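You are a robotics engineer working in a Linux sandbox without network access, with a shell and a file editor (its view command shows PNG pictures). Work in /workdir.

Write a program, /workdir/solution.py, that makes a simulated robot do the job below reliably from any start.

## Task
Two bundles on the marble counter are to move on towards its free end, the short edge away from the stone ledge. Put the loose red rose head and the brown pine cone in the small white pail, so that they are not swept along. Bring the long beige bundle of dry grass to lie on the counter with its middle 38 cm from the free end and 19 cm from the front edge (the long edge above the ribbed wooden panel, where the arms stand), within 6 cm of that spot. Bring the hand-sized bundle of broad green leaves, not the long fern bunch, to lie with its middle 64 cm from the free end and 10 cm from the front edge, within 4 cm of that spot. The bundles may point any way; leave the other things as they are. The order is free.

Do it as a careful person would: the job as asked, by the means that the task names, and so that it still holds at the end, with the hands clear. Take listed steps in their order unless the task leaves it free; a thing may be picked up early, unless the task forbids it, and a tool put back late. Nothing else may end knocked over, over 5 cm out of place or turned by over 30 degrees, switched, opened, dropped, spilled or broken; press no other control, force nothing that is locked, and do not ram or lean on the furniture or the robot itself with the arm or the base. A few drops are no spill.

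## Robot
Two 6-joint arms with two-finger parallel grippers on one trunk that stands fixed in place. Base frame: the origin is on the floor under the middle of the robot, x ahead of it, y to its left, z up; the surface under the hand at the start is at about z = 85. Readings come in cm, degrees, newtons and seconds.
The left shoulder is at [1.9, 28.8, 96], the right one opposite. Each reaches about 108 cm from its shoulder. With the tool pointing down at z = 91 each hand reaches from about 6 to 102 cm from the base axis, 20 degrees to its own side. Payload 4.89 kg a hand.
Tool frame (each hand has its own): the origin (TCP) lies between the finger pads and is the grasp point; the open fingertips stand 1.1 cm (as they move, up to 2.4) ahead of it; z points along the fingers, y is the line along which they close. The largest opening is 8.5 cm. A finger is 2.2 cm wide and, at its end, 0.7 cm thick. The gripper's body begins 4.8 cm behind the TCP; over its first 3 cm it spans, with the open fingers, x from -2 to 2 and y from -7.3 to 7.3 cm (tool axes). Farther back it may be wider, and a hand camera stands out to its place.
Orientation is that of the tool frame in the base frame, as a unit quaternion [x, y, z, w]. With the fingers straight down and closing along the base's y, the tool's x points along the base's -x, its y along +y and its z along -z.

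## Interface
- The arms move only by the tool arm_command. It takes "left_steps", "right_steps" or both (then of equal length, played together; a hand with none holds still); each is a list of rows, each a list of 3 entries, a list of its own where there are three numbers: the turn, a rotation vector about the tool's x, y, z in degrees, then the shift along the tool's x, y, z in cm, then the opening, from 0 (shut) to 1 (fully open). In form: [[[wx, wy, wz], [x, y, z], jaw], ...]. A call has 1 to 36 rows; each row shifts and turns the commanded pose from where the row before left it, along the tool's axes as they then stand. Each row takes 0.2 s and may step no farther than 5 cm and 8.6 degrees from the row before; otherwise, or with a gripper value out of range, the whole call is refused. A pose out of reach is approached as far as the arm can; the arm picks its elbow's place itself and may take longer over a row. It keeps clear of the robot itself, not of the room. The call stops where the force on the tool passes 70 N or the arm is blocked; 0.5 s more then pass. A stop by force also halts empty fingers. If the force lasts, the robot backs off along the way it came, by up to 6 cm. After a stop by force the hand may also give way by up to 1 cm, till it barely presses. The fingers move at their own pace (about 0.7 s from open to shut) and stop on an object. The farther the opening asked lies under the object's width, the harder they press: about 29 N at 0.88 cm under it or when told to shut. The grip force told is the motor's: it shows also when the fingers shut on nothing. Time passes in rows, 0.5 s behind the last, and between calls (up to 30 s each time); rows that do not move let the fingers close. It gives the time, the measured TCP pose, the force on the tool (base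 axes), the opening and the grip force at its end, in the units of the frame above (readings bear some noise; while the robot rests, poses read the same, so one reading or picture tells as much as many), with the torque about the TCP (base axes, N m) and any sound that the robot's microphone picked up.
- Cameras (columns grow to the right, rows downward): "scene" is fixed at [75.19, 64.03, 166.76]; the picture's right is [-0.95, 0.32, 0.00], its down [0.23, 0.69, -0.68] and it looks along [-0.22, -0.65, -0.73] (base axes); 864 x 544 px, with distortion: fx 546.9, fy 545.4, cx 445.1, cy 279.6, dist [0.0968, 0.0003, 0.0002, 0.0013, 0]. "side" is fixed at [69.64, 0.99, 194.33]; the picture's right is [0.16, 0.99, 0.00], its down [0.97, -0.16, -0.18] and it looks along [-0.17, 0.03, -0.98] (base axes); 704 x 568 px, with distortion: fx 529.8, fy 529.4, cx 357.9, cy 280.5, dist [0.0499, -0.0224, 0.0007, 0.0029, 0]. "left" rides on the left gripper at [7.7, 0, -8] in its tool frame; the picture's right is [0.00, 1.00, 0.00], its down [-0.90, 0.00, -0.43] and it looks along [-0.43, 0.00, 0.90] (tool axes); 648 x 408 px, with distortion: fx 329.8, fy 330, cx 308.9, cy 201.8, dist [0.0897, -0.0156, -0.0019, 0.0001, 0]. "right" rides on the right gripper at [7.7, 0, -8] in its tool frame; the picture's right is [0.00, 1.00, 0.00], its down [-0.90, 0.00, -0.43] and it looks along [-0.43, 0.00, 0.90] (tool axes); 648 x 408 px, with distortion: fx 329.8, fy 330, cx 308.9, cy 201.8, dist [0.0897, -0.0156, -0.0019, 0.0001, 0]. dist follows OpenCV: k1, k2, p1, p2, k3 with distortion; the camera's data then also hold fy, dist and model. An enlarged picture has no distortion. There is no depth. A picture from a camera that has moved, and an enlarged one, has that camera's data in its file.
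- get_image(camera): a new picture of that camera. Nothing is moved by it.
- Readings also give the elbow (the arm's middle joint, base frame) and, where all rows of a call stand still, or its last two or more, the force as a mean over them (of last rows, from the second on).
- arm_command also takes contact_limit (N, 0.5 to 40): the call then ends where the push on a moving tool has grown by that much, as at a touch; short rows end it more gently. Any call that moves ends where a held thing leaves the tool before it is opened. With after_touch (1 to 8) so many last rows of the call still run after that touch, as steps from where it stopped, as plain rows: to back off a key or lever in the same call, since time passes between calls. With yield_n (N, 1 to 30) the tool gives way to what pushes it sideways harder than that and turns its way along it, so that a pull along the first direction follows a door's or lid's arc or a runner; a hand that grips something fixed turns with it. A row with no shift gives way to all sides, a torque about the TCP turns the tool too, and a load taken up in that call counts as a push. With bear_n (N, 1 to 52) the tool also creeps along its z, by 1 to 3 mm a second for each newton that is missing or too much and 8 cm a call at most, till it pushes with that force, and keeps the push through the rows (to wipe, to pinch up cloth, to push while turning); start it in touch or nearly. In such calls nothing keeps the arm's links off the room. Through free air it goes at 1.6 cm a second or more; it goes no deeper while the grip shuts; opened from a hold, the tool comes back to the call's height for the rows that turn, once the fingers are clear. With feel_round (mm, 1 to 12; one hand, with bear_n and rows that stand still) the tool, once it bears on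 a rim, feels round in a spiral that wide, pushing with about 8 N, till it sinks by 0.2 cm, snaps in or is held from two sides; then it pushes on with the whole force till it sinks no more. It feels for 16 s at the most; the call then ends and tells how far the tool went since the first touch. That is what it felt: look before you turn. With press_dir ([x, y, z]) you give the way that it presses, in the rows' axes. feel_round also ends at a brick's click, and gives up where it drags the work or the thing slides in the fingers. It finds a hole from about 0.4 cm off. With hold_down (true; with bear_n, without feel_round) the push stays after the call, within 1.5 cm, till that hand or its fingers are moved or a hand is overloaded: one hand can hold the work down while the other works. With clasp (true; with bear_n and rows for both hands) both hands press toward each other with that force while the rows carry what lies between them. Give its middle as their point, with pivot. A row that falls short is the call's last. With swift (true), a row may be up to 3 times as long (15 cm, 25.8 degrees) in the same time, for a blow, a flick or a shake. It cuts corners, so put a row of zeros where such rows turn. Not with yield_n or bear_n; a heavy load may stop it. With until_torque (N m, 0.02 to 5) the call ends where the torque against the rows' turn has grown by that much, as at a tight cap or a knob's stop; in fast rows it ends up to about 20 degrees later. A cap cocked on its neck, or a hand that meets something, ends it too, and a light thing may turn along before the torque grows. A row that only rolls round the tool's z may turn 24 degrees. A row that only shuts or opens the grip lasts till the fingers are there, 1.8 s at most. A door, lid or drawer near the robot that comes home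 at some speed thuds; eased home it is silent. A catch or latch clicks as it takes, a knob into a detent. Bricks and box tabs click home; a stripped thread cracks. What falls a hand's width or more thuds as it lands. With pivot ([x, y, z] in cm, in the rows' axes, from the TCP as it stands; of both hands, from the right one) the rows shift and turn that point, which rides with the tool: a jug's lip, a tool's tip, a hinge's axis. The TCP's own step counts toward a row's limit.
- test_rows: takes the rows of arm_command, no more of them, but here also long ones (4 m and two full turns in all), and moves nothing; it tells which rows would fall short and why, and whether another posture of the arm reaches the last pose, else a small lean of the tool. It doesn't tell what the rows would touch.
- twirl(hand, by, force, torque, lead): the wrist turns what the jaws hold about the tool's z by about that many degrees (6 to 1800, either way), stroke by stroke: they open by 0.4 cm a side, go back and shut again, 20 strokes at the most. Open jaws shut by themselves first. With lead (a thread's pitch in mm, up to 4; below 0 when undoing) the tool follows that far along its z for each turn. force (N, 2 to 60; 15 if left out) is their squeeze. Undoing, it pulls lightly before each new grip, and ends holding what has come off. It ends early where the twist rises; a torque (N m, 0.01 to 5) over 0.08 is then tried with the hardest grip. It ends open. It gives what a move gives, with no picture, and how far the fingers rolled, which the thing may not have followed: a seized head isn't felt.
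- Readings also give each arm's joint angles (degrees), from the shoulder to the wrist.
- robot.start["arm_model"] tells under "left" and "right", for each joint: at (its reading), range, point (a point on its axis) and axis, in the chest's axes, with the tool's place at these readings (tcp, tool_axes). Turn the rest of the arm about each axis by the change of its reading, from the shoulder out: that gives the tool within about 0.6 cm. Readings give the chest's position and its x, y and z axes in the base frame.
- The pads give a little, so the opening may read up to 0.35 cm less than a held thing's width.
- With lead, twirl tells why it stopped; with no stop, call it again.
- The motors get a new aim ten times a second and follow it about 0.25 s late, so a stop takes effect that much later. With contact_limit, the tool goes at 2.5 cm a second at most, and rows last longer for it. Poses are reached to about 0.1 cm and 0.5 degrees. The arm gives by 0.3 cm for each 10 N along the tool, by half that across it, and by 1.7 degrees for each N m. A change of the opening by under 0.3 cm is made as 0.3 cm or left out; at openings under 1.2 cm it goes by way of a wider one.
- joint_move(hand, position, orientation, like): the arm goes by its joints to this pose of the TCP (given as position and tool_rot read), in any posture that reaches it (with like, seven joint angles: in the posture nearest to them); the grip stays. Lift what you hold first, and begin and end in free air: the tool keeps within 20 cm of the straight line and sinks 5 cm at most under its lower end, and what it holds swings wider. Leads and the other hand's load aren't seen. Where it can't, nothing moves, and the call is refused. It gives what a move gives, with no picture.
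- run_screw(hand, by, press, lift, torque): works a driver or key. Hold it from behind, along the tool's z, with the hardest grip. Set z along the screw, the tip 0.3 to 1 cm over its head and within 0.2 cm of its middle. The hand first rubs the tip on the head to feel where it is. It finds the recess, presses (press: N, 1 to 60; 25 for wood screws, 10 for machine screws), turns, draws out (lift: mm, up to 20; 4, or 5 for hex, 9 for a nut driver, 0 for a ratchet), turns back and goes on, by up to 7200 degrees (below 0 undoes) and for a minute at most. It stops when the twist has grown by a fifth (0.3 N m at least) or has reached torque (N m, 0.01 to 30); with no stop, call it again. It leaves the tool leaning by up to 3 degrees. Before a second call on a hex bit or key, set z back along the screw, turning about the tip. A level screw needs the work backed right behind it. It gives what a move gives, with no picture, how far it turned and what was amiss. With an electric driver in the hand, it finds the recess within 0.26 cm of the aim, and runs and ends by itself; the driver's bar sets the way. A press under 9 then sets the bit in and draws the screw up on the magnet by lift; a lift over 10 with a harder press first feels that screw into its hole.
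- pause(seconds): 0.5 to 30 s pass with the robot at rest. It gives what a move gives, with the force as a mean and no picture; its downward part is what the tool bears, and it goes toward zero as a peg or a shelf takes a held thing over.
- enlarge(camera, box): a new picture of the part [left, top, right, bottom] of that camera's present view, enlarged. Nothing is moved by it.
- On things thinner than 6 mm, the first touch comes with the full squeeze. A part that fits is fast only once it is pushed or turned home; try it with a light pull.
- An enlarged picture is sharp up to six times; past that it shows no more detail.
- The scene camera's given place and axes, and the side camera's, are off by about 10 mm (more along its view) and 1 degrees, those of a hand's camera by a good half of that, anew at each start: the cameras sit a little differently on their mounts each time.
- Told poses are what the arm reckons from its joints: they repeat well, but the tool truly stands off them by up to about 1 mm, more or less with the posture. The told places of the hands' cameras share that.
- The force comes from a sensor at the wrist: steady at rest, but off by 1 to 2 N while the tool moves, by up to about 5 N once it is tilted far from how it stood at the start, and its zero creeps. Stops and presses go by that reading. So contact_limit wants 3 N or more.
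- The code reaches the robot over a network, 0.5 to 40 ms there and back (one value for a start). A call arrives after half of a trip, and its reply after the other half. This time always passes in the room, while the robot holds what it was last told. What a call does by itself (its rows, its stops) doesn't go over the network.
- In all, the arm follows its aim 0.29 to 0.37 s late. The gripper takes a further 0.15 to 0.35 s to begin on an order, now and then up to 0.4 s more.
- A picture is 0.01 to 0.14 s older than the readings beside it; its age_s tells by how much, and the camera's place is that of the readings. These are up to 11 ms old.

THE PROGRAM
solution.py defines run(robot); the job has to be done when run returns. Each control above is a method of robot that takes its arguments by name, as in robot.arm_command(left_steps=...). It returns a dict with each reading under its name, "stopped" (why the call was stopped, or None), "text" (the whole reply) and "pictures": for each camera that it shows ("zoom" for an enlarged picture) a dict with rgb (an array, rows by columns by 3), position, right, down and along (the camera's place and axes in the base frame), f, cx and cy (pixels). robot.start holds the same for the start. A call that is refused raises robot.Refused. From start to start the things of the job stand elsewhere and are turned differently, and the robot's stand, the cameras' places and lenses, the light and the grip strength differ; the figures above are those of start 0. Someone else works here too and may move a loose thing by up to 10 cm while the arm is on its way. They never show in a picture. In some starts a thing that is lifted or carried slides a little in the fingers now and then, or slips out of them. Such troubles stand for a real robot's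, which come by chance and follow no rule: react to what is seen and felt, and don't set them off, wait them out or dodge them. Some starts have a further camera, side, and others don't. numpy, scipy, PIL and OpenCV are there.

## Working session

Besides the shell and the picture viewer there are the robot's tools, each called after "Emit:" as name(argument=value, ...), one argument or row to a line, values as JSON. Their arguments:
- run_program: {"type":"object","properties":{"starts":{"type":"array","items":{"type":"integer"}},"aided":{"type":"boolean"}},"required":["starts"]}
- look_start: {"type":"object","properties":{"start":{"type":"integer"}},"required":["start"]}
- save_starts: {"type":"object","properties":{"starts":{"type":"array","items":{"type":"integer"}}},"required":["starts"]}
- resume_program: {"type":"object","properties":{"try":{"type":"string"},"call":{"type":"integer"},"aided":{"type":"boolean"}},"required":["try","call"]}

Start 0 reads:
clock: 0.0
left_position: [44.72, 15.89, 124.32]
left_tool_rot: [0.0, 1.0, -0.001, 0.0]
left_wrist_force: [0.0, 0.0, 0.0]
left_ft_torque: [0.0, 0.0, 0.0]
left_grip_width: 8.5
left_grip_force: 0.0
left_joint angles: [17.3, -4.3, 0.0, 79.3, 75.1, 89.9, 17.3]
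left_elbow: [2.81, 42.29, 138.39]
right_position: [44.32, -16.87, 125.69]
right_tool_rot: [0.0, 1.0, 0.0, 0.001]
right_wrist_force: [0.0, 0.0, 0.0]
right_ft_torque: [0.0, 0.0, 0.0]
right_grip_width: 8.5
right_grip_force: 0.1
right_joint angles: [16.3, -4.9, 0.0, 77.8, 73.0, 90.0, 16.3]
right_elbow: [2.3, -42.39, 138.3]
chest position: [0.01, 0.01, 95.99]
chest axes: [[1.0, -0.0002, 0.0], [0.0002, 1.0, 0.0], [0.0, 0.0, 1.0]]
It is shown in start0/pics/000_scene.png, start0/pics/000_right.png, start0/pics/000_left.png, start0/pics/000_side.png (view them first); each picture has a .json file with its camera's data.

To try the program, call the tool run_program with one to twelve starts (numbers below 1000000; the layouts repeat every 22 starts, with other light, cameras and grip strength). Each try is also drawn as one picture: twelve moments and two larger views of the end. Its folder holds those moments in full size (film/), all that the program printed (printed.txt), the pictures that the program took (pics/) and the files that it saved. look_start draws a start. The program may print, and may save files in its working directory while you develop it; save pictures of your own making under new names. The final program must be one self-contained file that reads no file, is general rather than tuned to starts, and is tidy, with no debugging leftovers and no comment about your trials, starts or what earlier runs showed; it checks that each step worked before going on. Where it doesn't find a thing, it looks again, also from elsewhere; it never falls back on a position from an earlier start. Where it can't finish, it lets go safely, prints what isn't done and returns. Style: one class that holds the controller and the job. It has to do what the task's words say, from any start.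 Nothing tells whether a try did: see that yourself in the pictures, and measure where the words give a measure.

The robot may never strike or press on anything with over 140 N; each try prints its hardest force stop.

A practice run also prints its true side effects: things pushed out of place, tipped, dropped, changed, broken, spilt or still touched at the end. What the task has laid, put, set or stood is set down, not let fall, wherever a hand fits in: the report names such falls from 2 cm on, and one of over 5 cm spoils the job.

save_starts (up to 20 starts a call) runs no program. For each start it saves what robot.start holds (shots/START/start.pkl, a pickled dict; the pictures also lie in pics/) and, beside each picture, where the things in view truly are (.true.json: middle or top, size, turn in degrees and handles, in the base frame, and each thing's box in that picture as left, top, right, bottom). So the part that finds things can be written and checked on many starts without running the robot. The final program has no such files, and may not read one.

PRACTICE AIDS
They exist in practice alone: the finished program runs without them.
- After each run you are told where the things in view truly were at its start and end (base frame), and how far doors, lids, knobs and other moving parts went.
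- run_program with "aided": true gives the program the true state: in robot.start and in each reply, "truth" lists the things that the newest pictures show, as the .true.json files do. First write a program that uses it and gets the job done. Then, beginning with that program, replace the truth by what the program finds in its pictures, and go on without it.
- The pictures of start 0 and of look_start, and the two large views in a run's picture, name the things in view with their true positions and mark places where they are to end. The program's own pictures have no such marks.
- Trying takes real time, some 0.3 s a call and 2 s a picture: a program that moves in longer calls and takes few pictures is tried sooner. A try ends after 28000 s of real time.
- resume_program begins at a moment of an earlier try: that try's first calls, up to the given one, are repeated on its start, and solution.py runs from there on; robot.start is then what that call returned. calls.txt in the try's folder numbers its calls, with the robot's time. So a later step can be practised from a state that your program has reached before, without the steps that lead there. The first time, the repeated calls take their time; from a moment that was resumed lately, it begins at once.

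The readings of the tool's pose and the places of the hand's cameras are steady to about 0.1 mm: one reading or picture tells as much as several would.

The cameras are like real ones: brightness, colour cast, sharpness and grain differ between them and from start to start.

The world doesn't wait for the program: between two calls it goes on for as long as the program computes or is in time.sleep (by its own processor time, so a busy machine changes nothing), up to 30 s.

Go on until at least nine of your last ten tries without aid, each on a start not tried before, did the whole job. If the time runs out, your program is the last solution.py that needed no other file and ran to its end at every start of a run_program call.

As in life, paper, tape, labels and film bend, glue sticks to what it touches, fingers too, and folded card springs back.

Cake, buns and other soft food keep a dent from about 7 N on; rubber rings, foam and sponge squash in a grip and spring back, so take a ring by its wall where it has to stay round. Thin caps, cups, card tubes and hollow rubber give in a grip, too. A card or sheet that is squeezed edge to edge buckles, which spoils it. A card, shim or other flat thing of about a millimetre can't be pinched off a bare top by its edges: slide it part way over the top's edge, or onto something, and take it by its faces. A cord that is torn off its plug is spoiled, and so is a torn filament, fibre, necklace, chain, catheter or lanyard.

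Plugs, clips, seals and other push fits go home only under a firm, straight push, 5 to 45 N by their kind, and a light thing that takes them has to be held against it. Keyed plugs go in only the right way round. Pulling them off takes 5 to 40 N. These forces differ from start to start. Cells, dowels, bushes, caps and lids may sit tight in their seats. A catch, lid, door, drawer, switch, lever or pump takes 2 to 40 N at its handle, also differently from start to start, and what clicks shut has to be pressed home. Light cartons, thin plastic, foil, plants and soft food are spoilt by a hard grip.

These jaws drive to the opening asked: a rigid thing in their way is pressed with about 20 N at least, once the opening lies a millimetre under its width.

```bash
cd /workdir; ls -laR . | head -50; for f in start0/pics/*.json; do echo $f; cat $f; echo; done; nproc; free -g; python3 -c "import cv2, numpy, scipy; print(cv2.__version__, numpy.__version__, scipy.__version__)"; pip list 2>/dev/null
```

```text
.:
total 16
drwxr-xr-x  4 agent agent 4096 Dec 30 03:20 .
drwxr-xr-x 22 root  root  4096 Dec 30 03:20 ..
drwxr-xr-x  2 agent agent 4096 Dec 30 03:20 pics
drwxr-xr-x  3 agent agent 4096 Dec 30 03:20 start0

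./pics:
total 8
drwxr-xr-x 2 agent agent 4096 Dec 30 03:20 .
drwxr-xr-x 4 agent agent 4096 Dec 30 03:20 ..

./start0:
total 12
drwxr-xr-x 3 agent agent 4096 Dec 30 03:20 .
drwxr-xr-x 4 agent agent 4096 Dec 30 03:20 ..
drwxr-xr-x 2 agent agent 4096 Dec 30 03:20 pics

./start0/pics:
total 2020
drwxr-xr-x 2 agent agent   4096 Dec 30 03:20 .
drwxr-xr-x 3 agent agent   4096 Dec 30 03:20 ..
-rw-r--r-- 1 agent agent    273 Jan  1  1970 000_left.json
-rw-r--r-- 1 agent agent 360786 Jan  1  1970 000_left.png
-rw-r--r-- 1 agent agent    273 Jan  1  1970 000_right.json
-rw-r--r-- 1 agent agent 382819 Jan  1  1970 000_right.png
-rw-r--r-- 1 agent agent    273 Jan  1  1970 000_scene.json
-rw-r--r-- 1 agent agent 702720 Jan  1  1970 000_scene.png
-rw-r--r-- 1 agent agent    271 Jan  1  1970 000_side.json
-rw-r--r-- 1 agent agent 586290 Jan  1  1970 000_side.png
start0/pics/000_left.json
{"position": [37.08, 15.94, 132.28], "right": [-0.0016, 1.0, -0.0005], "down": [0.9017, 0.0016, 0.4324], "along": [0.4324, 0.0003, -0.9017], "f": 329.8, "cx": 308.9, "cy": 201.8, "fy": 330.0, "dist": [0.0897, -0.0156, -0.0019, 0.0001, 0], "model": "radial", "age_s": 0.024}
start0/pics/000_right.json
{"position": [36.49, -16.87, 133.59], "right": [-0.0009, 1.0, 0.0012], "down": [0.9016, 0.0003, 0.4325], "along": [0.4325, 0.0015, -0.9016], "f": 329.8, "cx": 308.9, "cy": 201.8, "fy": 330.0, "dist": [0.0897, -0.0156, -0.0019, 0.0001, 0], "model": "radial", "age_s": 0.041}
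start0/pics/000_scene.json
{"position": [75.19, 64.03, 166.76], "right": [-0.9475, 0.3197, 0.0], "down": [0.2334, 0.6919, -0.6832], "along": [-0.2184, -0.6474, -0.7302], "f": 546.9, "cx": 445.1, "cy": 279.6, "fy": 545.4, "dist": [0.0968, 0.0003, 0.0002, 0.0013, 0], "model": "radial", "age_s": 0.039}
start0/pics/000_side.json
{"position": [69.64, 0.99, 194.33], "right": [0.1583, 0.9874, 0.0], "down": [0.972, -0.1558, -0.1758], "along": [-0.1736, 0.0278, -0.9844], "f": 529.8, "cx": 357.9, "cy": 280.5, "fy": 529.4, "dist": [0.0499, -0.0224, 0.0007, 0.0029, 0], "model": "radial", "age_s": 0.038}
2
               total        used        free      shared  buff/cache   available
Mem:               3           0           3           0           0           3
Swap:              0           0           0
4.12.0 2.3.5 1.16.1
```

View /workdir/start0/pics/000_scene.png

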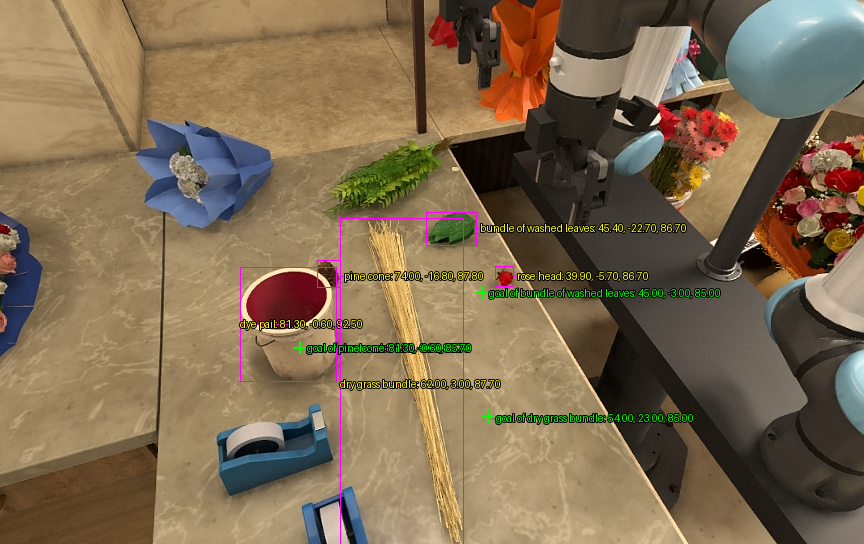

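View /workdir/start0/pics/000_side.png

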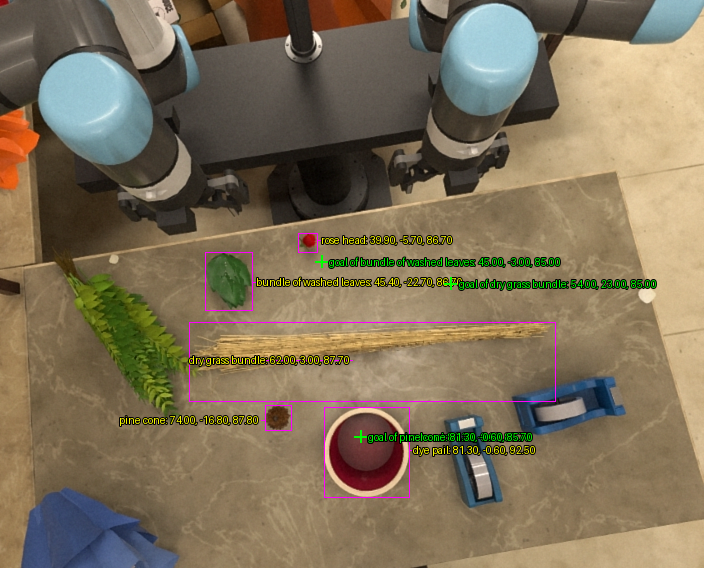

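View /workdir/start0/pics/000_left.png

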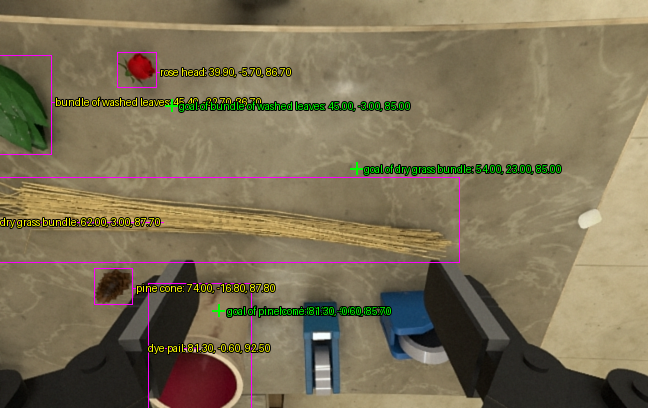

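View /workdir/start0/pics/000_right.png

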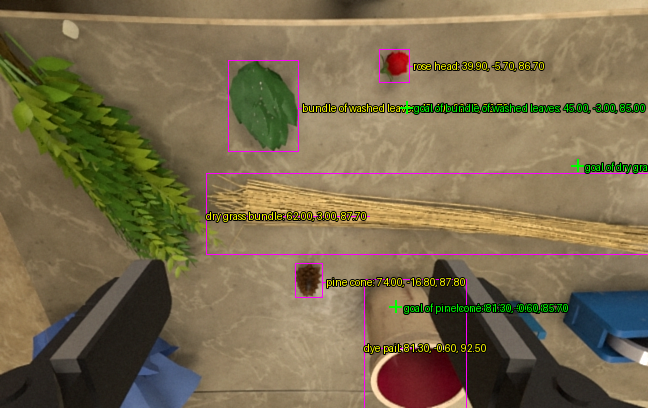

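Emit:
save_starts(
  starts=[0,1,2,3,4,5,6,7,8,9,10,11,12,13,14,15,16,17,18,19],
)

```text
shots/0: start.pkl, pics/000_scene.true.json, pics/000_right.true.json, pics/000_left.true.json, pics/000_side.true.json
shots/1: start.pkl, pics/000_scene.true.json, pics/000_right.true.json, pics/000_left.true.json, pics/000_side.true.json
shots/2: start.pkl, pics/000_scene.true.json, pics/000_right.true.json, pics/000_left.true.json, pics/000_side.true.json
shots/3: start.pkl, pics/000_scene.true.json, pics/000_right.true.json, pics/000_left.true.json, pics/000_side.true.json
shots/4: start.pkl, pics/000_scene.true.json, pics/000_right.true.json, pics/000_left.true.json, pics/000_side.true.json
shots/5: start.pkl, pics/000_scene.true.json, pics/000_right.true.json, pics/000_left.true.json, pics/000_side.true.json
shots/6: start.pkl, pics/000_scene.true.json, pics/000_right.true.json, pics/000_left.true.json, pics/000_side.true.json
shots/7: start.pkl, pics/000_scene.true.json, pics/000_right.true.json, pics/000_left.true.json, pics/000_side.true.json
shots/8: start.pkl, pics/000_scene.true.json, pics/000_right.true.json, pics/000_left.true.json, pics/000_side.true.json
shots/9: start.pkl, pics/000_scene.true.json, pics/000_right.true.json, pics/000_left.true.json, pics/000_side.true.json
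shots/10: start.pkl, pics/000_scene.true.json, pics/000_right.true.json, pics/000_left.true.json, pics/000_side.true.json
shots/11: start.pkl, pics/000_scene.true.json, pics/000_right.true.json, pics/000_left.true.json, pics/000_side.true.json
shots/12: start.pkl, pics/000_scene.true.json, pics/000_right.true.json, pics/000_left.true.json, pics/000_side.true.json
shots/13: start.pkl, pics/000_scene.true.json, pics/000_right.true.json, pics/000_left.true.json, pics/000_side.true.json
shots/14: start.pkl, pics/000_scene.true.json, pics/000_right.true.json, pics/000_left.true.json, pics/000_side.true.json
shots/15: start.pkl, pics/000_scene.true.json, pics/000_right.true.json, pics/000_left.true.json, pics/000_side.true.json
shots/16: start.pkl, pics/000_scene.true.json, pics/000_right.true.json, pics/000_left.true.json, pics/000_side.true.json
shots/17: start.pkl, pics/000_scene.true.json, pics/000_right.true.json, pics/000_left.true.json, pics/000_side.true.json
shots/18: start.pkl, pics/000_scene.true.json, pics/000_right.true.json, pics/000_left.true.json, pics/000_side.true.json
shots/19: start.pkl, pics/000_scene.true.json, pics/000_right.true.json, pics/000_left.true.json, pics/000_side.true.json
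```

```bash
cd /workdir; ls -R shots/0; cat shots/0/pics/000_scene.true.json; echo; python3 -c "
import pickle
d=pickle.load(open('shots/0/start.pkl','rb'))
for k,v in d.items():
    if k=='pictures':
        for c,p in v.items(): print(c,{a:(b if a!='rgb' else b.shape) for a,b in p.items()})
    else: print(k,':',v)
"
```

```text
shots/0:
pics
start.pkl

shots/0/pics:
000_left.json
000_left.png
000_left.true.json
000_right.json
000_right.png
000_right.true.json
000_scene.json
000_scene.png
000_scene.true.json
000_side.json
000_side.png
000_side.true.json
{"time_s": 0.0, "things": [{"name": "rose head", "centre": [39.9, -5.7, 86.7], "size": [3.9, 4.0, 3.5], "yaw": 116.0, "tilt": 0, "foot_top_z": [85.0, 88.5], "box": [495, 266, 513, 286]}, {"name": "dye pail", "centre": [81.3, -0.6, 92.5], "size": [13.2, 12.9, 15.0], "yaw": 65.0, "tilt": 0, "foot_top_z": [85.0, 100.0], "box": [240, 267, 336, 381]}, {"name": "pine cone", "centre": [74.0, -16.8, 87.8], "size": [4.4, 4.4, 5.6], "yaw": 121.0, "tilt": 0, "foot_top_z": [85.0, 90.6], "box": [317, 260, 340, 287]}, {"name": "dry grass bundle", "centre": [62.0, 3.0, 87.7], "size": [13.3, 71.8, 5.5], "yaw": 0.0, "tilt": 0, "foot_top_z": [85.0, 90.5], "box": [340, 218, 463, 547]}, {"name": "marble counter", "top": [49.0, 10.0, 85.0], "size": [40.0, 24.0], "yaw": -90.0}, {"name": "bundle of washed leaves", "centre": [45.4, -22.7, 86.7], "size": [11.7, 8.8, 3.5], "yaw": 0.0, "tilt": 0, "foot_top_z": [85.0, 88.5], "box": [426, 212, 476, 245]}]}
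stopped : None
text : clock: 0.0
left_position: [44.72, 15.89, 124.32]
left_tool_rot: [0.0, 1.0, -0.001, 0.0]
left_wrist_force: [0.0, 0.0, 0.0]
left_ft_torque: [0.0, 0.0, 0.0]
left_grip_width: 8.5
left_grip_force: 0.0
left_joint angles: [17.3, -4.3, 0.0, 79.3, 75.1, 89.9, 17.3]
left_elbow: [2.81, 42.29, 138.39]
right_position: [44.32, -16.87, 125.69]
right_tool_rot: [0.0, 1.0, 0.0, 0.001]
right_wrist_force: [0.0, 0.0, 0.0]
right_ft_torque: [0.0, 0.0, 0.0]
right_grip_width: 8.5
right_grip_force: 0.1
right_joint angles: [16.3, -4.9, 0.0, 77.8, 73.0, 90.0, 16.3]
right_elbow: [2.3, -42.39, 138.3]
chest position: [0.01, 0.01, 95.99]
chest axes: [[1.0, -0.0002, 0.0], [0.0002, 1.0, 0.0], [0.0, 0.0, 1.0]]
clock : 0.0
left_position : [44.72, 15.89, 124.32]
left_tool_rot : [0.0, 1.0, -0.001, 0.0]
left_wrist_force : [0.0, 0.0, 0.0]
left_ft_torque : [0.0, 0.0, 0.0]
left_grip_width : 8.5
left_grip_force : 0.0
left_joint angles : [17.3, -4.3, 0.0, 79.3, 75.1, 89.9, 17.3]
left_elbow : [2.81, 42.29, 138.39]
right_position : [44.32, -16.87, 125.69]
right_tool_rot : [0.0, 1.0, 0.0, 0.001]
right_wrist_force : [0.0, 0.0, 0.0]
right_ft_torque : [0.0, 0.0, 0.0]
right_grip_width : 8.5
right_grip_force : 0.1
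right_joint angles : [16.3, -4.9, 0.0, 77.8, 73.0, 90.0, 16.3]
right_elbow : [2.3, -42.39, 138.3]
chest position : [0.01, 0.01, 95.99]
chest axes : [[1.0, -0.0002, 0.0], [0.0002, 1.0, 0.0], [0.0, 0.0, 1.0]]
scene {'position': array([ 75.19,  64.03, 166.76]), 'right': array([-0.9475,  0.3197,  0.    ]), 'down': array([ 0.2334,  0.6919, -0.6832]), 'along': array([-0.2184, -0.6474, -0.7302]), 'f': 546.9, 'cx': 445.1, 'cy': 279.6, 'fy': 545.4, 'dist': array([0.0968, 0.0003, 0.0002, 0.0013, 0.    ]), 'model': 'radial', 'age_s': 0.039, 'rgb': (544, 864, 3)}
right {'position': array([ 36.49, -16.87, 133.59]), 'right': array([-9.0e-04,  1.0e+00,  1.2e-03]), 'down': array([9.016e-01, 3.000e-04, 4.325e-01]), 'along': array([ 0.4325,  0.0015, -0.9016]), 'f': 329.8, 'cx': 308.9, 'cy': 201.8, 'fy': 330.0, 'dist': array([ 0.0897, -0.0156, -0.0019,  0.0001,  0.    ]), 'model': 'radial', 'age_s': 0.041, 'rgb': (408, 648, 3)}
left {'position': array([ 37.08,  15.94, 132.28]), 'right': array([-1.6e-03,  1.0e+00, -5.0e-04]), 'down': array([0.9017, 0.0016, 0.4324]), 'along': array([ 4.324e-01,  3.000e-04, -9.017e-01]), 'f': 329.8, 'cx': 308.9, 'cy': 201.8, 'fy': 330.0, 'dist': array([ 0.0897, -0.0156, -0.0019,  0.0001,  0.    ]), 'model': 'radial', 'age_s': 0.024, 'rgb': (408, 648, 3)}
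side {'position': array([ 69.64,   0.99, 194.33]), 'right': array([0.1583, 0.9874, 0.    ]), 'down': array([ 0.972 , -0.1558, -0.1758]), 'along': array([-0.1736,  0.0278, -0.9844]), 'f': 529.8, 'cx': 357.9, 'cy': 280.5, 'fy': 529.4, 'dist': array([ 0.0499, -0.0224,  0.0007,  0.0029,  0.    ]), 'model': 'radial', 'age_s': 0.038, 'rgb': (568, 704, 3)}
arm_model : {'left': {'at': [17.29, -4.3, 0.0, 79.32, 75.1, 89.93, 17.34], 'range': [[-170.0, 170.0], [-95.0, 112.0], [0.0, 0.0], [2.0, 164.0], [-66.0, 273.0], [-170.0, 170.0], [-175.0, 175.0]], 'point': [[6.0, 42.0, 0.0], [1.9, 28.82, 0.0], [1.9, 28.82, 0.0], [2.75, 42.28, 42.38], [38.91, 31.03, 52.51], [35.14, 18.9, 52.51], [44.69, 15.91, 42.52]], 'axis': [[0.0, 0.0, -1.0], [0.2971, 0.9548, 0.0], [0.0, 0.0, 0.0], [0.2971, 0.9548, 0.0], [-0.2971, -0.9548, 0.0], [0.9548, -0.2971, 0.0013], [-0.0009, 0.0016, 1.0]], 'slides': [False, False, False, False, False, False, False], 'tcp': [44.71, 15.89, 28.32], 'tool_axes': [[-1.0, -0.0009, -0.0009], [-0.0009, 1.0, -0.0016], [0.0009, -0.0016, -1.0]]}, 'right': {'at': [16.3, -4.92, 0.0, 77.84, 72.97, 90.0, 16.29], 'range': [[-170.0, 170.0], [-95.0, 112.0], [0.0, 0.0], [2.0, 164.0], [-66.0, 273.0], [-170.0, 170.0], [-175.0, 175.0]], 'point': [[6.0, -42.0, 0.0], [2.13, -28.75, 0.0], [2.13, -28.75, 0.0], [2.3, -42.35, 42.34], [38.27, -31.84, 53.86], [34.7, -19.65, 53.86], [44.31, -16.84, 43.87]], 'axis': [[0.0, 0.0, 1.0], [-0.2806, 0.9598, 0.0], [0.0, 0.0, 0.0], [-0.2806, 0.9598, 0.0], [0.2806, -0.9598, 0.0], [-0.9598, -0.2806, -0.0009], [0.0009, 0.0002, -1.0]], 'slides': [False, False, False, False, False, False, False], 'tcp': [44.32, -16.84, 29.67], 'tool_axes': [[-1.0, -0.0001, -0.0009], [-0.0001, 1.0, 0.0002], [0.0009, 0.0002, -1.0]]}}
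```

Emit:
save_starts(
  starts=[20,21,22,23,24,25,26,27,28,29,30,31,32,33,34,35,36,37,38,39],
)

```text
shots/20: start.pkl, pics/000_scene.true.json, pics/000_right.true.json, pics/000_left.true.json, pics/000_side.true.json
shots/21: start.pkl, pics/000_scene.true.json, pics/000_right.true.json, pics/000_left.true.json, pics/000_side.true.json
shots/22: start.pkl, pics/000_scene.true.json, pics/000_right.true.json, pics/000_left.true.json, pics/000_side.true.json
shots/23: start.pkl, pics/000_scene.true.json, pics/000_right.true.json, pics/000_left.true.json, pics/000_side.true.json
shots/24: start.pkl, pics/000_scene.true.json, pics/000_right.true.json, pics/000_left.true.json, pics/000_side.true.json
shots/25: start.pkl, pics/000_scene.true.json, pics/000_right.true.json, pics/000_left.true.json, pics/000_side.true.json
shots/26: start.pkl, pics/000_scene.true.json, pics/000_right.true.json, pics/000_left.true.json, pics/000_side.true.json
shots/27: start.pkl, pics/000_scene.true.json, pics/000_right.true.json, pics/000_left.true.json, pics/000_side.true.json
shots/28: start.pkl, pics/000_scene.true.json, pics/000_right.true.json, pics/000_left.true.json, pics/000_side.true.json
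shots/29: start.pkl, pics/000_scene.true.json, pics/000_right.true.json, pics/000_left.true.json, pics/000_side.true.json
shots/30: start.pkl, pics/000_scene.true.json, pics/000_right.true.json, pics/000_left.true.json, pics/000_side.true.json
shots/31: start.pkl, pics/000_scene.true.json, pics/000_right.true.json, pics/000_left.true.json, pics/000_side.true.json
shots/32: start.pkl, pics/000_scene.true.json, pics/000_right.true.json, pics/000_left.true.json, pics/000_side.true.json
shots/33: start.pkl, pics/000_scene.true.json, pics/000_right.true.json, pics/000_left.true.json, pics/000_side.true.json
shots/34: start.pkl, pics/000_scene.true.json, pics/000_right.true.json, pics/000_left.true.json, pics/000_side.true.json
shots/35: start.pkl, pics/000_scene.true.json, pics/000_right.true.json, pics/000_left.true.json, pics/000_side.true.json
shots/36: start.pkl, pics/000_scene.true.json, pics/000_right.true.json, pics/000_left.true.json, pics/000_side.true.json
shots/37: start.pkl, pics/000_scene.true.json, pics/000_right.true.json, pics/000_left.true.json, pics/000_side.true.json
shots/38: start.pkl, pics/000_scene.true.json, pics/000_right.true.json, pics/000_left.true.json, pics/000_side.true.json
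shots/39: start.pkl, pics/000_scene.true.json, pics/000_right.true.json, pics/000_left.true.json, pics/000_side.true.json
```

```bash
cd /workdir; mkdir -p dev; cat > dev/summ.py <<'E'
import pickle, json, glob, numpy as np
for s in range(40):
    d=pickle.load(open(f'shots/{s}/start.pkl','rb'))
    T={}
    for f in glob.glob(f'shots/{s}/pics/*.true.json'):
        for t in json.load(open(f))['things']: T[t['name']]=t
    print(s, list(d['pictures']), d['left_position'], d['right_position'], d['chest position'], np.round(d['pictures']['scene']['position'],0))
    for n,t in sorted(T.items()):
        print('    ',n, t.get('centre',t.get('top')), t['size'], t['yaw'], t.get('tilt'))
E
python3 dev/summ.py
```

```text
0 ['scene', 'right', 'left', 'side'] [44.72, 15.89, 124.32] [44.32, -16.87, 125.69] [0.01, 0.01, 95.99] [ 75.  64. 167.]
     bundle of washed leaves [45.4, -22.7, 86.7] [11.7, 8.8, 3.5] 0.0 0
     dry grass bundle [62.0, 3.0, 87.7] [13.3, 71.8, 5.5] 0.0 0
     dye pail [81.3, -0.6, 92.5] [13.2, 12.9, 15.0] 65.0 0
     marble counter [49.0, 10.0, 85.0] [40.0, 24.0] -90.0 None
     pine cone [74.0, -16.8, 87.8] [4.4, 4.4, 5.6] 121.0 0
     rose head [39.9, -5.7, 86.7] [3.9, 4.0, 3.5] 116.0 0
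1 ['scene', 'right', 'left', 'side'] [35.14, 16.46, 129.76] [44.31, -17.1, 122.52] [0.0, -0.01, 96.02] [104.  74. 155.]
     bundle of washed leaves [45.4, -22.7, 86.7] [11.7, 8.8, 3.5] 0.0 0
     dry grass bundle [62.0, 3.0, 87.7] [13.3, 71.8, 5.5] 0.0 0
     dye pail [93.5, -16.1, 92.5] [13.2, 12.9, 15.0] 168.0 0
     fern bunch [52.0, -43.2, 89.4] [29.4, 39.8, 8.8] -90.0 0
     marble counter [49.0, 10.0, 85.0] [40.0, 24.0] -90.0 None
     pine cone [85.8, 9.1, 87.8] [4.4, 4.4, 5.6] 121.0 0
     rose head [37.0, -1.4, 86.7] [3.9, 4.0, 3.5] 4.0 0
2 ['scene', 'right', 'left', 'side'] [41.72, 22.37, 127.33] [65.29, -28.21, 106.77] [-0.01, -0.0, 95.99] [115.  49. 165.]
     bundle of washed leaves [45.4, -17.7, 86.7] [11.7, 8.8, 3.5] 0.0 0
     dry grass bundle [62.0, 8.0, 87.7] [13.3, 71.8, 5.5] 0.0 0
     dye pail [87.7, -5.7, 92.5] [13.2, 12.9, 15.0] -143.0 0
     fern bunch [52.0, -38.2, 89.4] [29.4, 39.8, 8.8] -90.0 0
     marble counter [49.0, 15.0, 85.0] [40.0, 24.0] -90.0 None
     pine cone [83.2, 9.4, 87.8] [4.4, 4.4, 5.6] 66.0 0
     posy in blue paper [94.4, -45.3, 95.8] [26.8, 29.6, 21.6] -90.0 0
     rose head [40.0, 19.4, 86.7] [3.9, 4.0, 3.5] 170.0 0
     rose petal [36.6, -41.3, 85.1] [2.0, 2.1, 0.2] 110.0 0
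3 ['scene', 'right', 'left', 'side'] [35.61, 15.44, 130.38] [44.66, -15.86, 124.23] [0.02, 0.0, 96.0] [132. -25. 157.]
     bundle of washed leaves [45.4, -22.7, 86.7] [11.7, 8.8, 3.5] 0.0 0
     dry grass bundle [62.0, 3.0, 87.7] [13.3, 71.8, 5.5] 0.0 0
     dye pail [81.4, 2.6, 92.5] [13.2, 12.9, 15.0] -2.0 0
     fern bunch [52.0, -43.2, 89.4] [29.4, 39.8, 8.8] -90.0 0
     marble counter [49.0, 10.0, 85.0] [40.0, 24.0] -90.0 None
     pine cone [89.0, -24.6, 87.8] [4.4, 4.4, 5.6] -65.0 0
     rose head [42.0, 12.1, 86.7] [3.9, 4.0, 3.5] 41.0 0
4 ['scene', 'right', 'left', 'side'] [50.24, 24.87, 122.43] [37.25, -10.86, 131.39] [0.0, 0.01, 96.01] [ 81.  73. 152.]Traceback (most recent call last):
  File "/workdir/dev/summ.py", line 9, in <module>
    print('    ',n, t.get('centre',t.get('top')), t['size'], t['yaw'], t.get('tilt'))
                                                  ~^^^^^^^^
KeyError: 'size'
```

```bash
cd /workdir; cat > dev/summ.py <<'E'
import pickle, json, glob, numpy as np
for s in range(40):
    d=pickle.load(open(f'shots/{s}/start.pkl','rb'))
    T={}
    for f in glob.glob(f'shots/{s}/pics/*.true.json'):
        for t in json.load(open(f))['things']: T[t['name']]=t
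    print(s, 'side' in d['pictures'], d['left_position'], d['right_position'], np.round(d['pictures']['scene']['position'],0), d['left_tool_rot'], d['right_tool_rot'])
    print('    ', '; '.join(f"{n[:10]} {t.get('centre',t.get('top'))} {t.get('yaw')}" for n,t in sorted(T.items())))
E
python3 dev/summ.py
```

```text
0 True [44.72, 15.89, 124.32] [44.32, -16.87, 125.69] [ 75.  64. 167.] [0.0, 1.0, -0.001, 0.0] [0.0, 1.0, 0.0, 0.001]
     bundle of  [45.4, -22.7, 86.7] 0.0; dry grass  [62.0, 3.0, 87.7] 0.0; dye pail [81.3, -0.6, 92.5] 65.0; marble cou [49.0, 10.0, 85.0] -90.0; pine cone [74.0, -16.8, 87.8] 121.0; rose head [39.9, -5.7, 86.7] 116.0
1 True [35.14, 16.46, 129.76] [44.31, -17.1, 122.52] [104.  74. 155.] [0.0, 1.0, 0.0, 0.0] [0.0, 1.0, -0.001, 0.001]
     bundle of  [45.4, -22.7, 86.7] 0.0; dry grass  [62.0, 3.0, 87.7] 0.0; dye pail [93.5, -16.1, 92.5] 168.0; fern bunch [52.0, -43.2, 89.4] -90.0; marble cou [49.0, 10.0, 85.0] -90.0; pine cone [85.8, 9.1, 87.8] 121.0; rose head [37.0, -1.4, 86.7] 4.0
2 True [41.72, 22.37, 127.33] [65.29, -28.21, 106.77] [115.  49. 165.] [0.001, 1.0, 0.001, 0.0] [0.0, 1.0, 0.0, 0.0]
     bundle of  [45.4, -17.7, 86.7] 0.0; dry grass  [62.0, 8.0, 87.7] 0.0; dye pail [87.7, -5.7, 92.5] -143.0; fern bunch [52.0, -38.2, 89.4] -90.0; marble cou [49.0, 15.0, 85.0] -90.0; pine cone [83.2, 9.4, 87.8] 66.0; posy in bl [94.4, -45.3, 95.8] -90.0; rose head [40.0, 19.4, 86.7] 170.0; rose petal [36.6, -41.3, 85.1] 110.0
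3 True [35.61, 15.44, 130.38] [44.66, -15.86, 124.23] [132. -25. 157.] [0.0, 1.0, 0.0, 0.0] [0.0, 1.0, 0.0, 0.0]
     bundle of  [45.4, -22.7, 86.7] 0.0; dry grass  [62.0, 3.0, 87.7] 0.0; dye pail [81.4, 2.6, 92.5] -2.0; fern bunch [52.0, -43.2, 89.4] -90.0; marble cou [49.0, 10.0, 85.0] -90.0; pine cone [89.0, -24.6, 87.8] -65.0; rose head [42.0, 12.1, 86.7] 41.0
4 True [50.24, 24.87, 122.43] [37.25, -10.86, 131.39] [ 81.  73. 152.] [0.001, 1.0, 0.001, 0.0] [0.0, 1.0, 0.0, 0.0]
     blue tape  [75.6, 35.5, 92.1] None; bundle of  [42.9, -20.7, 86.7] 97.0; dry grass  [57.0, 3.0, 87.7] 0.0; dye pail [81.4, -10.8, 92.5] 5.0; marble cou [44.0, 10.0, 85.0] -90.0; pine cone [77.1, 6.1, 87.8] 155.0; rose head [45.1, 8.3, 86.7] -100.0; tape dispe [75.4, 37.8, 89.3] -86.0
5 True [36.85, 12.13, 131.81] [34.0, -18.71, 130.68] [132. -21. 156.] [0.0, 1.0, 0.0, 0.0] [0.0, 1.0, 0.001, 0.0]
     bundle of  [39.1, -20.3, 86.7] 94.0; dry grass  [57.0, 3.0, 87.7] 0.0; dye pail [84.8, -18.3, 92.5] -144.0; marble cou [44.0, 10.0, 85.0] -90.0; pine cone [77.3, 5.5, 87.8] -98.0; rose head [33.8, 2.8, 86.7] -142.0
6 True [42.98, 20.05, 124.29] [65.3, -28.18, 106.78] [117. -16. 179.] [0.0, 1.0, 0.0, 0.0] [0.0, 1.0, 0.0, 0.0]
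     bundle of  [45.4, -17.7, 86.7] 0.0; dry grass  [62.0, 8.0, 87.7] 0.0; dye pail [92.6, -9.3, 92.5] -111.0; fern bunch [52.0, -38.2, 89.4] -90.0; marble cou [49.0, 15.0, 85.0] -90.0; pine cone [73.4, 16.3, 87.8] 65.0; posy in bl [94.4, -45.3, 95.8] -90.0; rose head [37.3, 17.7, 86.7] -174.0; rose petal [36.6, -41.3, 85.1] 110.0
7 True [44.84, 15.45, 123.83] [44.04, -17.67, 121.72] [ 77.  80. 164.] [0.0, 1.0, 0.0, 0.0] [0.0, 1.0, 0.0, 0.001]
     bundle of  [52.1, -25.9, 86.7] -170.0; dry grass  [67.5, 8.5, 87.7] 178.0; dye pail [85.6, -21.4, 92.5] 86.0; marble cou [54.0, 5.0, 85.0] -90.0; pine cone [79.8, -7.3, 87.8] -103.0; rose head [48.7, 4.1, 86.7] -108.0
8 True [44.96, 15.2, 122.07] [42.3, -21.4, 127.71] [122.  31. 155.] [0.0, 1.0, 0.0, 0.001] [0.0, 1.0, 0.0, 0.001]
     bundle of  [45.4, -22.7, 86.7] 0.0; dry grass  [62.0, 3.0, 87.7] 0.0; dye pail [80.6, 4.6, 92.5] -37.0; marble cou [49.0, 10.0, 85.0] -90.0; pine cone [80.1, -12.1, 87.8] -80.0; rose head [48.3, 2.7, 86.7] 125.0
9 True [33.58, 19.39, 129.88] [60.98, -23.47, 132.08] [118. -13. 158.] [0.002, 1.0, 0.0, -0.001] [0.0, 1.0, 0.0, 0.0]
     bundle of  [41.6, -16.4, 86.7] -171.0; dry grass  [57.0, 8.0, 87.7] 0.0; dye pail [79.6, -3.6, 92.5] -10.0; marble cou [44.0, 15.0, 85.0] -90.0; pine cone [71.7, 9.3, 87.8] -16.0; rose head [44.3, -5.5, 86.7] 40.0
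10 True [44.75, 15.67, 123.32] [44.86, -15.38, 124.31] [116.  21. 179.] [0.0, 1.0, 0.0, 0.0] [0.0, 1.0, 0.0, 0.0]
     bundle of  [40.4, -22.7, 86.7] 0.0; dry grass  [57.0, 3.0, 87.7] 0.0; dye pail [94.1, -8.3, 92.5] -164.0; fern bunch [47.0, -43.2, 89.4] -90.0; marble cou [44.0, 10.0, 85.0] -90.0; pine cone [70.3, -4.3, 87.8] -47.0; rose head [35.9, 6.9, 86.7] 89.0
11 True [44.49, 16.43, 122.83] [46.16, -31.63, 125.53] [110.  25. 179.] [0.0, 1.0, 0.0, 0.0] [0.001, 1.0, 0.001, -0.001]
     bundle of  [50.4, -27.7, 86.7] 0.0; dry grass  [67.0, -2.0, 87.7] 0.0; dye pail [87.7, -25.7, 92.5] 90.0; fern bunch [57.0, -48.2, 89.4] -90.0; marble cou [54.0, 5.0, 85.0] -90.0; pine cone [82.1, -7.5, 87.8] 144.0; rose head [54.6, -15.2, 86.7] 158.0
12 True [49.22, 26.91, 124.14] [50.4, -24.55, 123.64] [116.  -7. 166.] [0.0, 1.0, 0.0, 0.001] [0.001, 1.0, 0.0, -0.001]
     blue tape  [75.6, 35.5, 92.1] None; bundle of  [40.4, -22.7, 86.7] 0.0; dry grass  [57.0, 3.0, 87.7] 0.0; dye pail [75.6, -16.3, 92.5] -158.0; fern bunch [47.0, -43.2, 89.4] -90.0; marble cou [44.0, 10.0, 85.0] -90.0; pine cone [76.7, 10.7, 87.8] 148.0; rose head [33.7, 13.9, 86.7] 155.0
13 True [37.44, 10.11, 129.54] [48.23, -28.58, 122.55] [ 90.  50. 190.] [0.0, 1.0, 0.0, 0.0] [0.0, 1.0, 0.0, 0.0]
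     bundle of  [45.4, -22.7, 86.7] 0.0; dry grass  [62.0, 3.0, 87.7] 0.0; dye pail [89.5, -24.9, 92.5] -72.0; fern bunch [52.0, -43.2, 89.4] -90.0; marble cou [49.0, 10.0, 85.0] -90.0; pine cone [89.8, -7.9, 87.8] 16.0; rose head [38.3, -8.9, 86.7] 126.0; rose petal [36.6, -46.3, 85.1] 110.0
14 True [34.26, 18.0, 131.76] [35.63, -15.25, 127.96] [ 85.  45. 179.] [0.0, 1.0, -0.001, 0.0] [0.0, 1.0, 0.002, 0.0]
     bundle of  [45.4, -22.7, 86.7] 0.0; dry grass  [62.0, 3.0, 87.7] 0.0; dye pail [82.5, -14.8, 92.5] -88.0; marble cou [49.0, 10.0, 85.0] -90.0; pine cone [86.5, 2.1, 87.8] 148.0; rose head [45.6, 4.7, 86.7] -35.0
15 True [34.6, 17.54, 131.51] [36.34, -13.7, 126.73] [ 88.  54. 179.] [0.0, 1.0, 0.0, 0.0] [0.001, 1.0, 0.002, -0.001]
     bundle of  [45.4, -22.7, 86.7] 0.0; dry grass  [62.0, 3.0, 87.7] 0.0; dye pail [86.3, -14.9, 92.5] 24.0; marble cou [49.0, 10.0, 85.0] -90.0; pine cone [86.0, 9.4, 87.8] 158.0; rose head [39.3, 9.1, 86.7] 31.0
16 True [44.9, 15.23, 122.13] [34.94, -16.99, 129.48] [ 91. -63. 176.] [0.0, 1.0, 0.0, 0.001] [0.001, 1.0, 0.002, 0.0]
     bundle of  [46.9, -26.8, 86.7] -172.0; dry grass  [62.0, -2.0, 87.7] 0.0; dye pail [98.4, -22.4, 92.5] -89.0; marble cou [49.0, 5.0, 85.0] -90.0; pine cone [79.5, -18.6, 87.8] -93.0; rose head [46.6, 8.6, 86.7] 95.0
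17 True [36.65, 12.84, 125.83] [35.24, -16.21, 128.59] [134.  27. 168.] [-0.001, 1.0, 0.0, 0.0] [0.0, 1.0, 0.001, 0.0]
     bundle of  [50.4, -22.7, 86.7] 0.0; dry grass  [67.0, 3.0, 87.7] 0.0; dye pail [90.9, -24.0, 92.5] -57.0; marble cou [54.0, 10.0, 85.0] -90.0; pine cone [81.7, 5.4, 87.8] -89.0; rose head [53.1, 1.0, 86.7] 141.0
18 True [40.17, 25.23, 127.59] [36.42, -39.29, 122.95] [114.  22. 184.] [0.0, 1.0, 0.0, 0.0] [0.0, 1.0, -0.001, 0.001]
     bouquet in [7.6, -66.4, 109.3] -90.0; bundle of  [44.0, -14.6, 86.7] 176.0; dry grass  [62.0, 8.0, 87.7] 0.0; dye pail [96.9, 2.7, 92.5] -13.0; fern bunch [52.0, -38.2, 89.4] -90.0; marble cou [49.0, 15.0, 85.0] -90.0; pine cone [76.8, 15.8, 87.8] -174.0; rose head [41.6, 4.0, 86.7] 179.0; rose petal [36.6, -41.3, 85.1] 110.0
19 True [36.47, 13.22, 129.7] [33.4, -19.84, 130.1] [ 98.  54. 175.] [0.0, 1.0, 0.0, 0.0] [0.001, 1.0, 0.0, 0.001]
     bundle of  [54.5, -20.9, 86.7] 88.0; dry grass  [67.0, 3.0, 87.7] 0.0; dye pail [87.9, -21.5, 92.5] -4.0; marble cou [54.0, 10.0, 85.0] -90.0; pine cone [80.1, -6.8, 87.8] -92.0; rose head [54.1, 6.1, 86.7] 163.0
20 True [37.02, 11.72, 126.53] [35.23, -16.24, 130.32] [ 94. -39. 176.] [0.003, 1.0, 0.001, 0.002] [0.0, 1.0, 0.001, 0.0]
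     bundle of  [45.4, -27.7, 86.7] 0.0; dry grass  [62.0, -2.0, 87.7] 0.0; dye pail [86.2, -3.0, 92.5] 179.0; marble cou [49.0, 5.0, 85.0] -90.0; pine cone [77.4, -28.1, 87.8] -11.0; rose head [37.8, 3.4, 86.7] -153.0
21 True [36.88, 11.99, 128.97] [35.85, -14.87, 129.53] [ 72. -69. 153.] [0.0, 1.0, 0.0, 0.0] [0.0, 1.0, 0.002, 0.0]
     bundle of  [45.4, -22.7, 86.7] 0.0; dry grass  [62.0, 3.0, 87.7] 0.0; dye pail [90.3, -0.7, 92.5] 8.0; marble cou [49.0, 10.0, 85.0] -90.0; pine cone [73.2, -21.2, 87.8] 119.0; rose head [52.0, 0.4, 86.7] -3.0
22 True [43.55, 18.84, 124.19] [43.99, -17.75, 122.88] [ 90. -60. 157.] [0.0, 1.0, 0.0, -0.001] [0.0, 1.0, 0.0, 0.001]
     bundle of  [45.4, -22.7, 86.7] 0.0; dry grass  [62.0, 3.0, 87.7] 0.0; dye pail [81.3, -0.6, 92.5] 65.0; fern bunch [52.0, -43.2, 89.4] -90.0; marble cou [49.0, 10.0, 85.0] -90.0; pine cone [74.0, -16.8, 87.8] 121.0; rose head [39.9, -5.7, 86.7] 116.0
23 True [36.69, 12.62, 125.4] [36.15, -14.1, 128.34] [136.   6. 163.] [0.0, 1.0, -0.001, 0.001] [0.0, 1.0, 0.002, 0.0]
     bundle of  [45.4, -22.7, 86.7] 0.0; dry grass  [62.0, 3.0, 87.7] 0.0; dye pail [93.5, -16.1, 92.5] 168.0; marble cou [49.0, 10.0, 85.0] -90.0; pine cone [85.8, 9.1, 87.8] 121.0; rose head [37.0, -1.4, 86.7] 4.0
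24 True [48.95, 27.25, 123.76] [65.28, -28.2, 106.78] [158.   3. 183.] [-0.001, 1.0, 0.0, -0.003] [0.0, 1.0, 0.0, 0.0]
     bundle of  [45.4, -17.7, 86.7] 0.0; dry grass  [62.0, 8.0, 87.7] 0.0; dye pail [87.7, -5.7, 92.5] -143.0; fern bunch [52.0, -38.2, 89.4] -90.0; marble cou [49.0, 15.0, 85.0] -90.0; pine cone [83.2, 9.4, 87.8] 66.0; posy in bl [94.4, -45.3, 95.8] -90.0; rose head [40.0, 19.4, 86.7] 170.0; rose petal [36.6, -41.3, 85.1] 110.0
25 True [49.94, 25.49, 123.24] [52.85, -18.62, 119.13] [111. -32. 177.] [0.001, 1.0, 0.0, 0.0] [0.0, 1.0, 0.0, 0.0]
     blue tape  [80.6, 35.5, 92.1] None; bundle of  [45.4, -22.7, 86.7] 0.0; dry grass  [62.0, 3.0, 87.7] 0.0; dye pail [81.4, 2.6, 92.5] -2.0; fern bunch [52.0, -43.2, 89.4] -90.0; marble cou [49.0, 10.0, 85.0] -90.0; pine cone [89.0, -24.6, 87.8] -65.0; rose head [42.0, 12.1, 86.7] 41.0
26 True [43.3, 19.38, 123.01] [34.69, -17.38, 131.75] [ 85.  41. 179.] [0.0, 1.0, 0.0, 0.0] [-0.001, 1.0, 0.002, 0.0]
     bundle of  [42.9, -20.7, 86.7] 97.0; dry grass  [57.0, 3.0, 87.7] 0.0; dye pail [81.4, -10.8, 92.5] 6.0; marble cou [44.0, 10.0, 85.0] -90.0; pine cone [77.1, 6.1, 87.8] 155.0; rose head [45.1, 8.3, 86.7] -100.0
27 True [35.2, 16.24, 130.61] [35.12, -16.51, 129.61] [115. -30. 173.] [-0.001, 1.0, -0.001, -0.001] [0.001, 1.0, 0.001, 0.0]
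     bundle of  [39.1, -20.3, 86.7] 94.0; dry grass  [57.0, 3.0, 87.7] 0.0; dye pail [84.8, -18.3, 92.5] -144.0; marble cou [44.0, 10.0, 85.0] -90.0; pine cone [77.3, 5.5, 87.8] -98.0; rose head [33.8, 2.8, 86.7] -142.0
28 True [54.24, 34.38, 121.19] [65.3, -28.19, 106.78] [122.  56. 160.] [0.0, 1.0, 0.0, 0.0] [0.0, 1.0, 0.0, 0.0]
     blue tape  [80.6, 40.5, 92.1] None; bundle of  [45.4, -17.7, 86.7] 0.0; dry grass  [62.0, 8.0, 87.7] 0.0; dye pail [92.6, -9.3, 92.5] -111.0; fern bunch [52.0, -38.2, 89.4] -90.0; marble cou [49.0, 15.0, 85.0] -90.0; pine cone [73.4, 16.3, 87.8] 65.0; posy in bl [94.4, -45.3, 95.8] -90.0; rose head [37.3, 17.7, 86.7] -174.0; rose petal [36.6, -41.3, 85.1] 110.0; tape dispe [80.4, 42.8, 89.3] -86.0
29 True [37.59, 9.75, 128.16] [41.21, -23.31, 129.23] [126. -13. 170.] [0.0, 1.0, 0.0, 0.0] [0.0, 1.0, 0.0, 0.0]
     bundle of  [52.1, -25.9, 86.7] -170.0; dry grass  [67.5, 8.5, 87.7] 178.0; dye pail [85.6, -21.4, 92.5] 86.0; marble cou [54.0, 5.0, 85.0] -90.0; pine cone [79.8, -7.3, 87.8] -103.0; rose head [48.7, 4.1, 86.7] -108.0
30 True [35.81, 14.97, 126.96] [36.24, -13.88, 128.92] [ 98.  32. 178.] [0.0, 1.0, 0.0, 0.0] [0.0, 1.0, 0.002, -0.001]
     bundle of  [45.4, -22.7, 86.7] 0.0; dry grass  [62.0, 3.0, 87.7] 0.0; dye pail [80.6, 4.6, 92.5] -37.0; marble cou [49.0, 10.0, 85.0] -90.0; pine cone [80.1, -12.1, 87.8] -80.0; rose head [48.3, 2.7, 86.7] 125.0
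31 True [36.03, 14.45, 132.06] [45.93, -11.62, 122.75] [ 76.  76. 155.] [0.0, 1.0, 0.0, 0.0] [-0.001, 1.0, 0.0, -0.001]
     bundle of  [41.6, -16.4, 86.7] -171.0; dry grass  [57.0, 8.0, 87.7] 0.0; dye pail [79.6, -3.6, 92.5] -10.0; fern bunch [47.0, -38.2, 89.4] -90.0; marble cou [44.0, 15.0, 85.0] -90.0; pine cone [71.7, 9.3, 87.8] -16.0; rose head [44.3, -5.5, 86.7] 40.0
32 True [49.9, 25.56, 124.15] [50.8, -23.64, 121.45] [113.   4. 184.] [0.0, 1.0, 0.0, 0.0] [0.0, 1.0, 0.0, 0.0]
     blue tape  [75.6, 35.5, 92.1] None; bundle of  [40.4, -22.7, 86.7] 0.0; dry grass  [57.0, 3.0, 87.7] 0.0; dye pail [94.1, -8.3, 92.5] -164.0; fern bunch [47.0, -43.2, 89.4] -90.0; marble cou [44.0, 10.0, 85.0] -90.0; pine cone [70.3, -4.3, 87.8] -47.0; rose head [35.9, 6.9, 86.7] 89.0
33 True [45.03, 14.91, 122.22] [39.19, -26.53, 128.75] [159. -35. 178.] [-0.001, 1.0, 0.0, 0.0] [-0.002, 1.0, 0.001, 0.002]
     bundle of  [50.4, -27.7, 86.7] 0.0; dry grass  [67.0, -2.0, 87.7] 0.0; dye pail [87.7, -25.7, 92.5] 90.0; marble cou [54.0, 5.0, 85.0] -90.0; pine cone [82.1, -7.5, 87.8] 144.0; rose head [54.6, -15.3, 86.7] 158.0
34 True [36.37, 13.55, 125.98] [37.05, -11.51, 128.24] [ 87.  62. 166.] [0.0, 1.0, 0.0, 0.0] [0.0, 1.0, 0.0, 0.0]
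     bundle of  [40.4, -22.7, 86.7] 0.0; dry grass  [57.0, 3.0, 87.7] 0.0; dye pail [75.6, -16.3, 92.5] -158.0; marble cou [44.0, 10.0, 85.0] -90.0; pine cone [76.7, 10.7, 87.8] 147.0; rose head [33.7, 13.9, 86.7] 155.0
35 True [44.27, 16.99, 125.05] [35.7, -15.19, 131.47] [ 91. -67. 170.] [0.0, 1.0, 0.0, -0.001] [0.0, 1.0, 0.002, 0.0]
     bundle of  [45.4, -22.7, 86.7] 0.0; dry grass  [62.0, 3.0, 87.7] 0.0; dye pail [89.5, -24.9, 92.5] -72.0; marble cou [49.0, 10.0, 85.0] -90.0; pine cone [89.8, -7.9, 87.8] 16.0; rose head [38.3, -8.9, 86.7] 126.0
36 True [45.27, 14.24, 122.57] [36.44, -13.23, 128.01] [118. -17. 165.] [0.0, 1.0, 0.0, 0.0] [0.0, 1.0, 0.0, 0.0]
     bundle of  [45.4, -22.7, 86.7] 0.0; dry grass  [62.0, 3.0, 87.7] 0.0; dye pail [82.5, -14.8, 92.5] -88.0; marble cou [49.0, 10.0, 85.0] -90.0; pine cone [86.5, 2.1, 87.8] 148.0; rose head [45.6, 4.7, 86.7] -35.0
37 True [35.49, 15.72, 128.14] [42.56, -21.02, 124.35] [131. -24. 155.] [0.0, 1.0, 0.0, 0.001] [0.001, 1.0, 0.0, 0.0]
     bundle of  [45.4, -22.7, 86.7] 0.0; dry grass  [62.0, 3.0, 87.7] 0.0; dye pail [86.3, -14.9, 92.5] 23.0; fern bunch [52.0, -43.2, 89.4] -90.0; marble cou [49.0, 10.0, 85.0] -90.0; pine cone [86.0, 9.4, 87.8] 158.0; rose head [39.3, 9.1, 86.7] 31.0
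38 True [37.32, 10.58, 125.27] [34.61, -17.57, 129.39] [127.  14. 177.] [0.0, 1.0, 0.0, -0.001] [0.0, 1.0, 0.001, 0.0]
     bundle of  [46.9, -26.8, 86.7] -172.0; dry grass  [62.0, -2.0, 87.7] 0.0; dye pail [98.4, -22.4, 92.5] -89.0; marble cou [49.0, 5.0, 85.0] -90.0; pine cone [79.5, -18.6, 87.8] -93.0; rose head [46.6, 8.6, 86.7] 95.0
39 True [36.46, 13.25, 126.38] [42.41, -21.14, 127.81] [114.  43. 180.] [0.0, 1.0, 0.0, 0.0] [-0.001, 1.0, -0.001, 0.0]
     bundle of  [50.4, -22.7, 86.7] 0.0; dry grass  [67.0, 3.0, 87.7] 0.0; dye pail [90.9, -24.0, 92.5] -57.0; marble cou [54.0, 10.0, 85.0] -90.0; pine cone [81.7, 5.4, 87.8] -89.0; rose head [53.1, 1.0, 86.7] 141.0
```

```bash
cd /workdir; cat > dev/mont.py <<'E'
import pickle, sys, cv2, numpy as np
cam=sys.argv[1]; ss=list(map(int,sys.argv[3:])); out=sys.argv[2]
ims=[]
for s in ss:
    d=pickle.load(open(f'shots/{s}/start.pkl','rb'))
    im=d['pictures'][cam]['rgb'][:,:,::-1].copy()
    im=cv2.resize(im,(600,420),interpolation=cv2.INTER_AREA)
    cv2.putText(im,str(s),(5,25),0,1,(0,255,255),2)
    ims.append(im)
while len(ims)%3: ims.append(ims[0]*0)
cv2.imwrite(out,np.vstack([np.hstack(ims[i:i+3]) for i in range(0,len(ims),3)]))
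E
python3 dev/mont.py scene dev/m1.png 1 2 3 4 5 6 7 8 9; python3 dev/mont.py side dev/m2.png 1 2 3 4 5 6 7 8 9;python3 dev/mont.py side dev/m3.png 10 11 12 13 16 18 19 20 21
```

```text
(no output)
```

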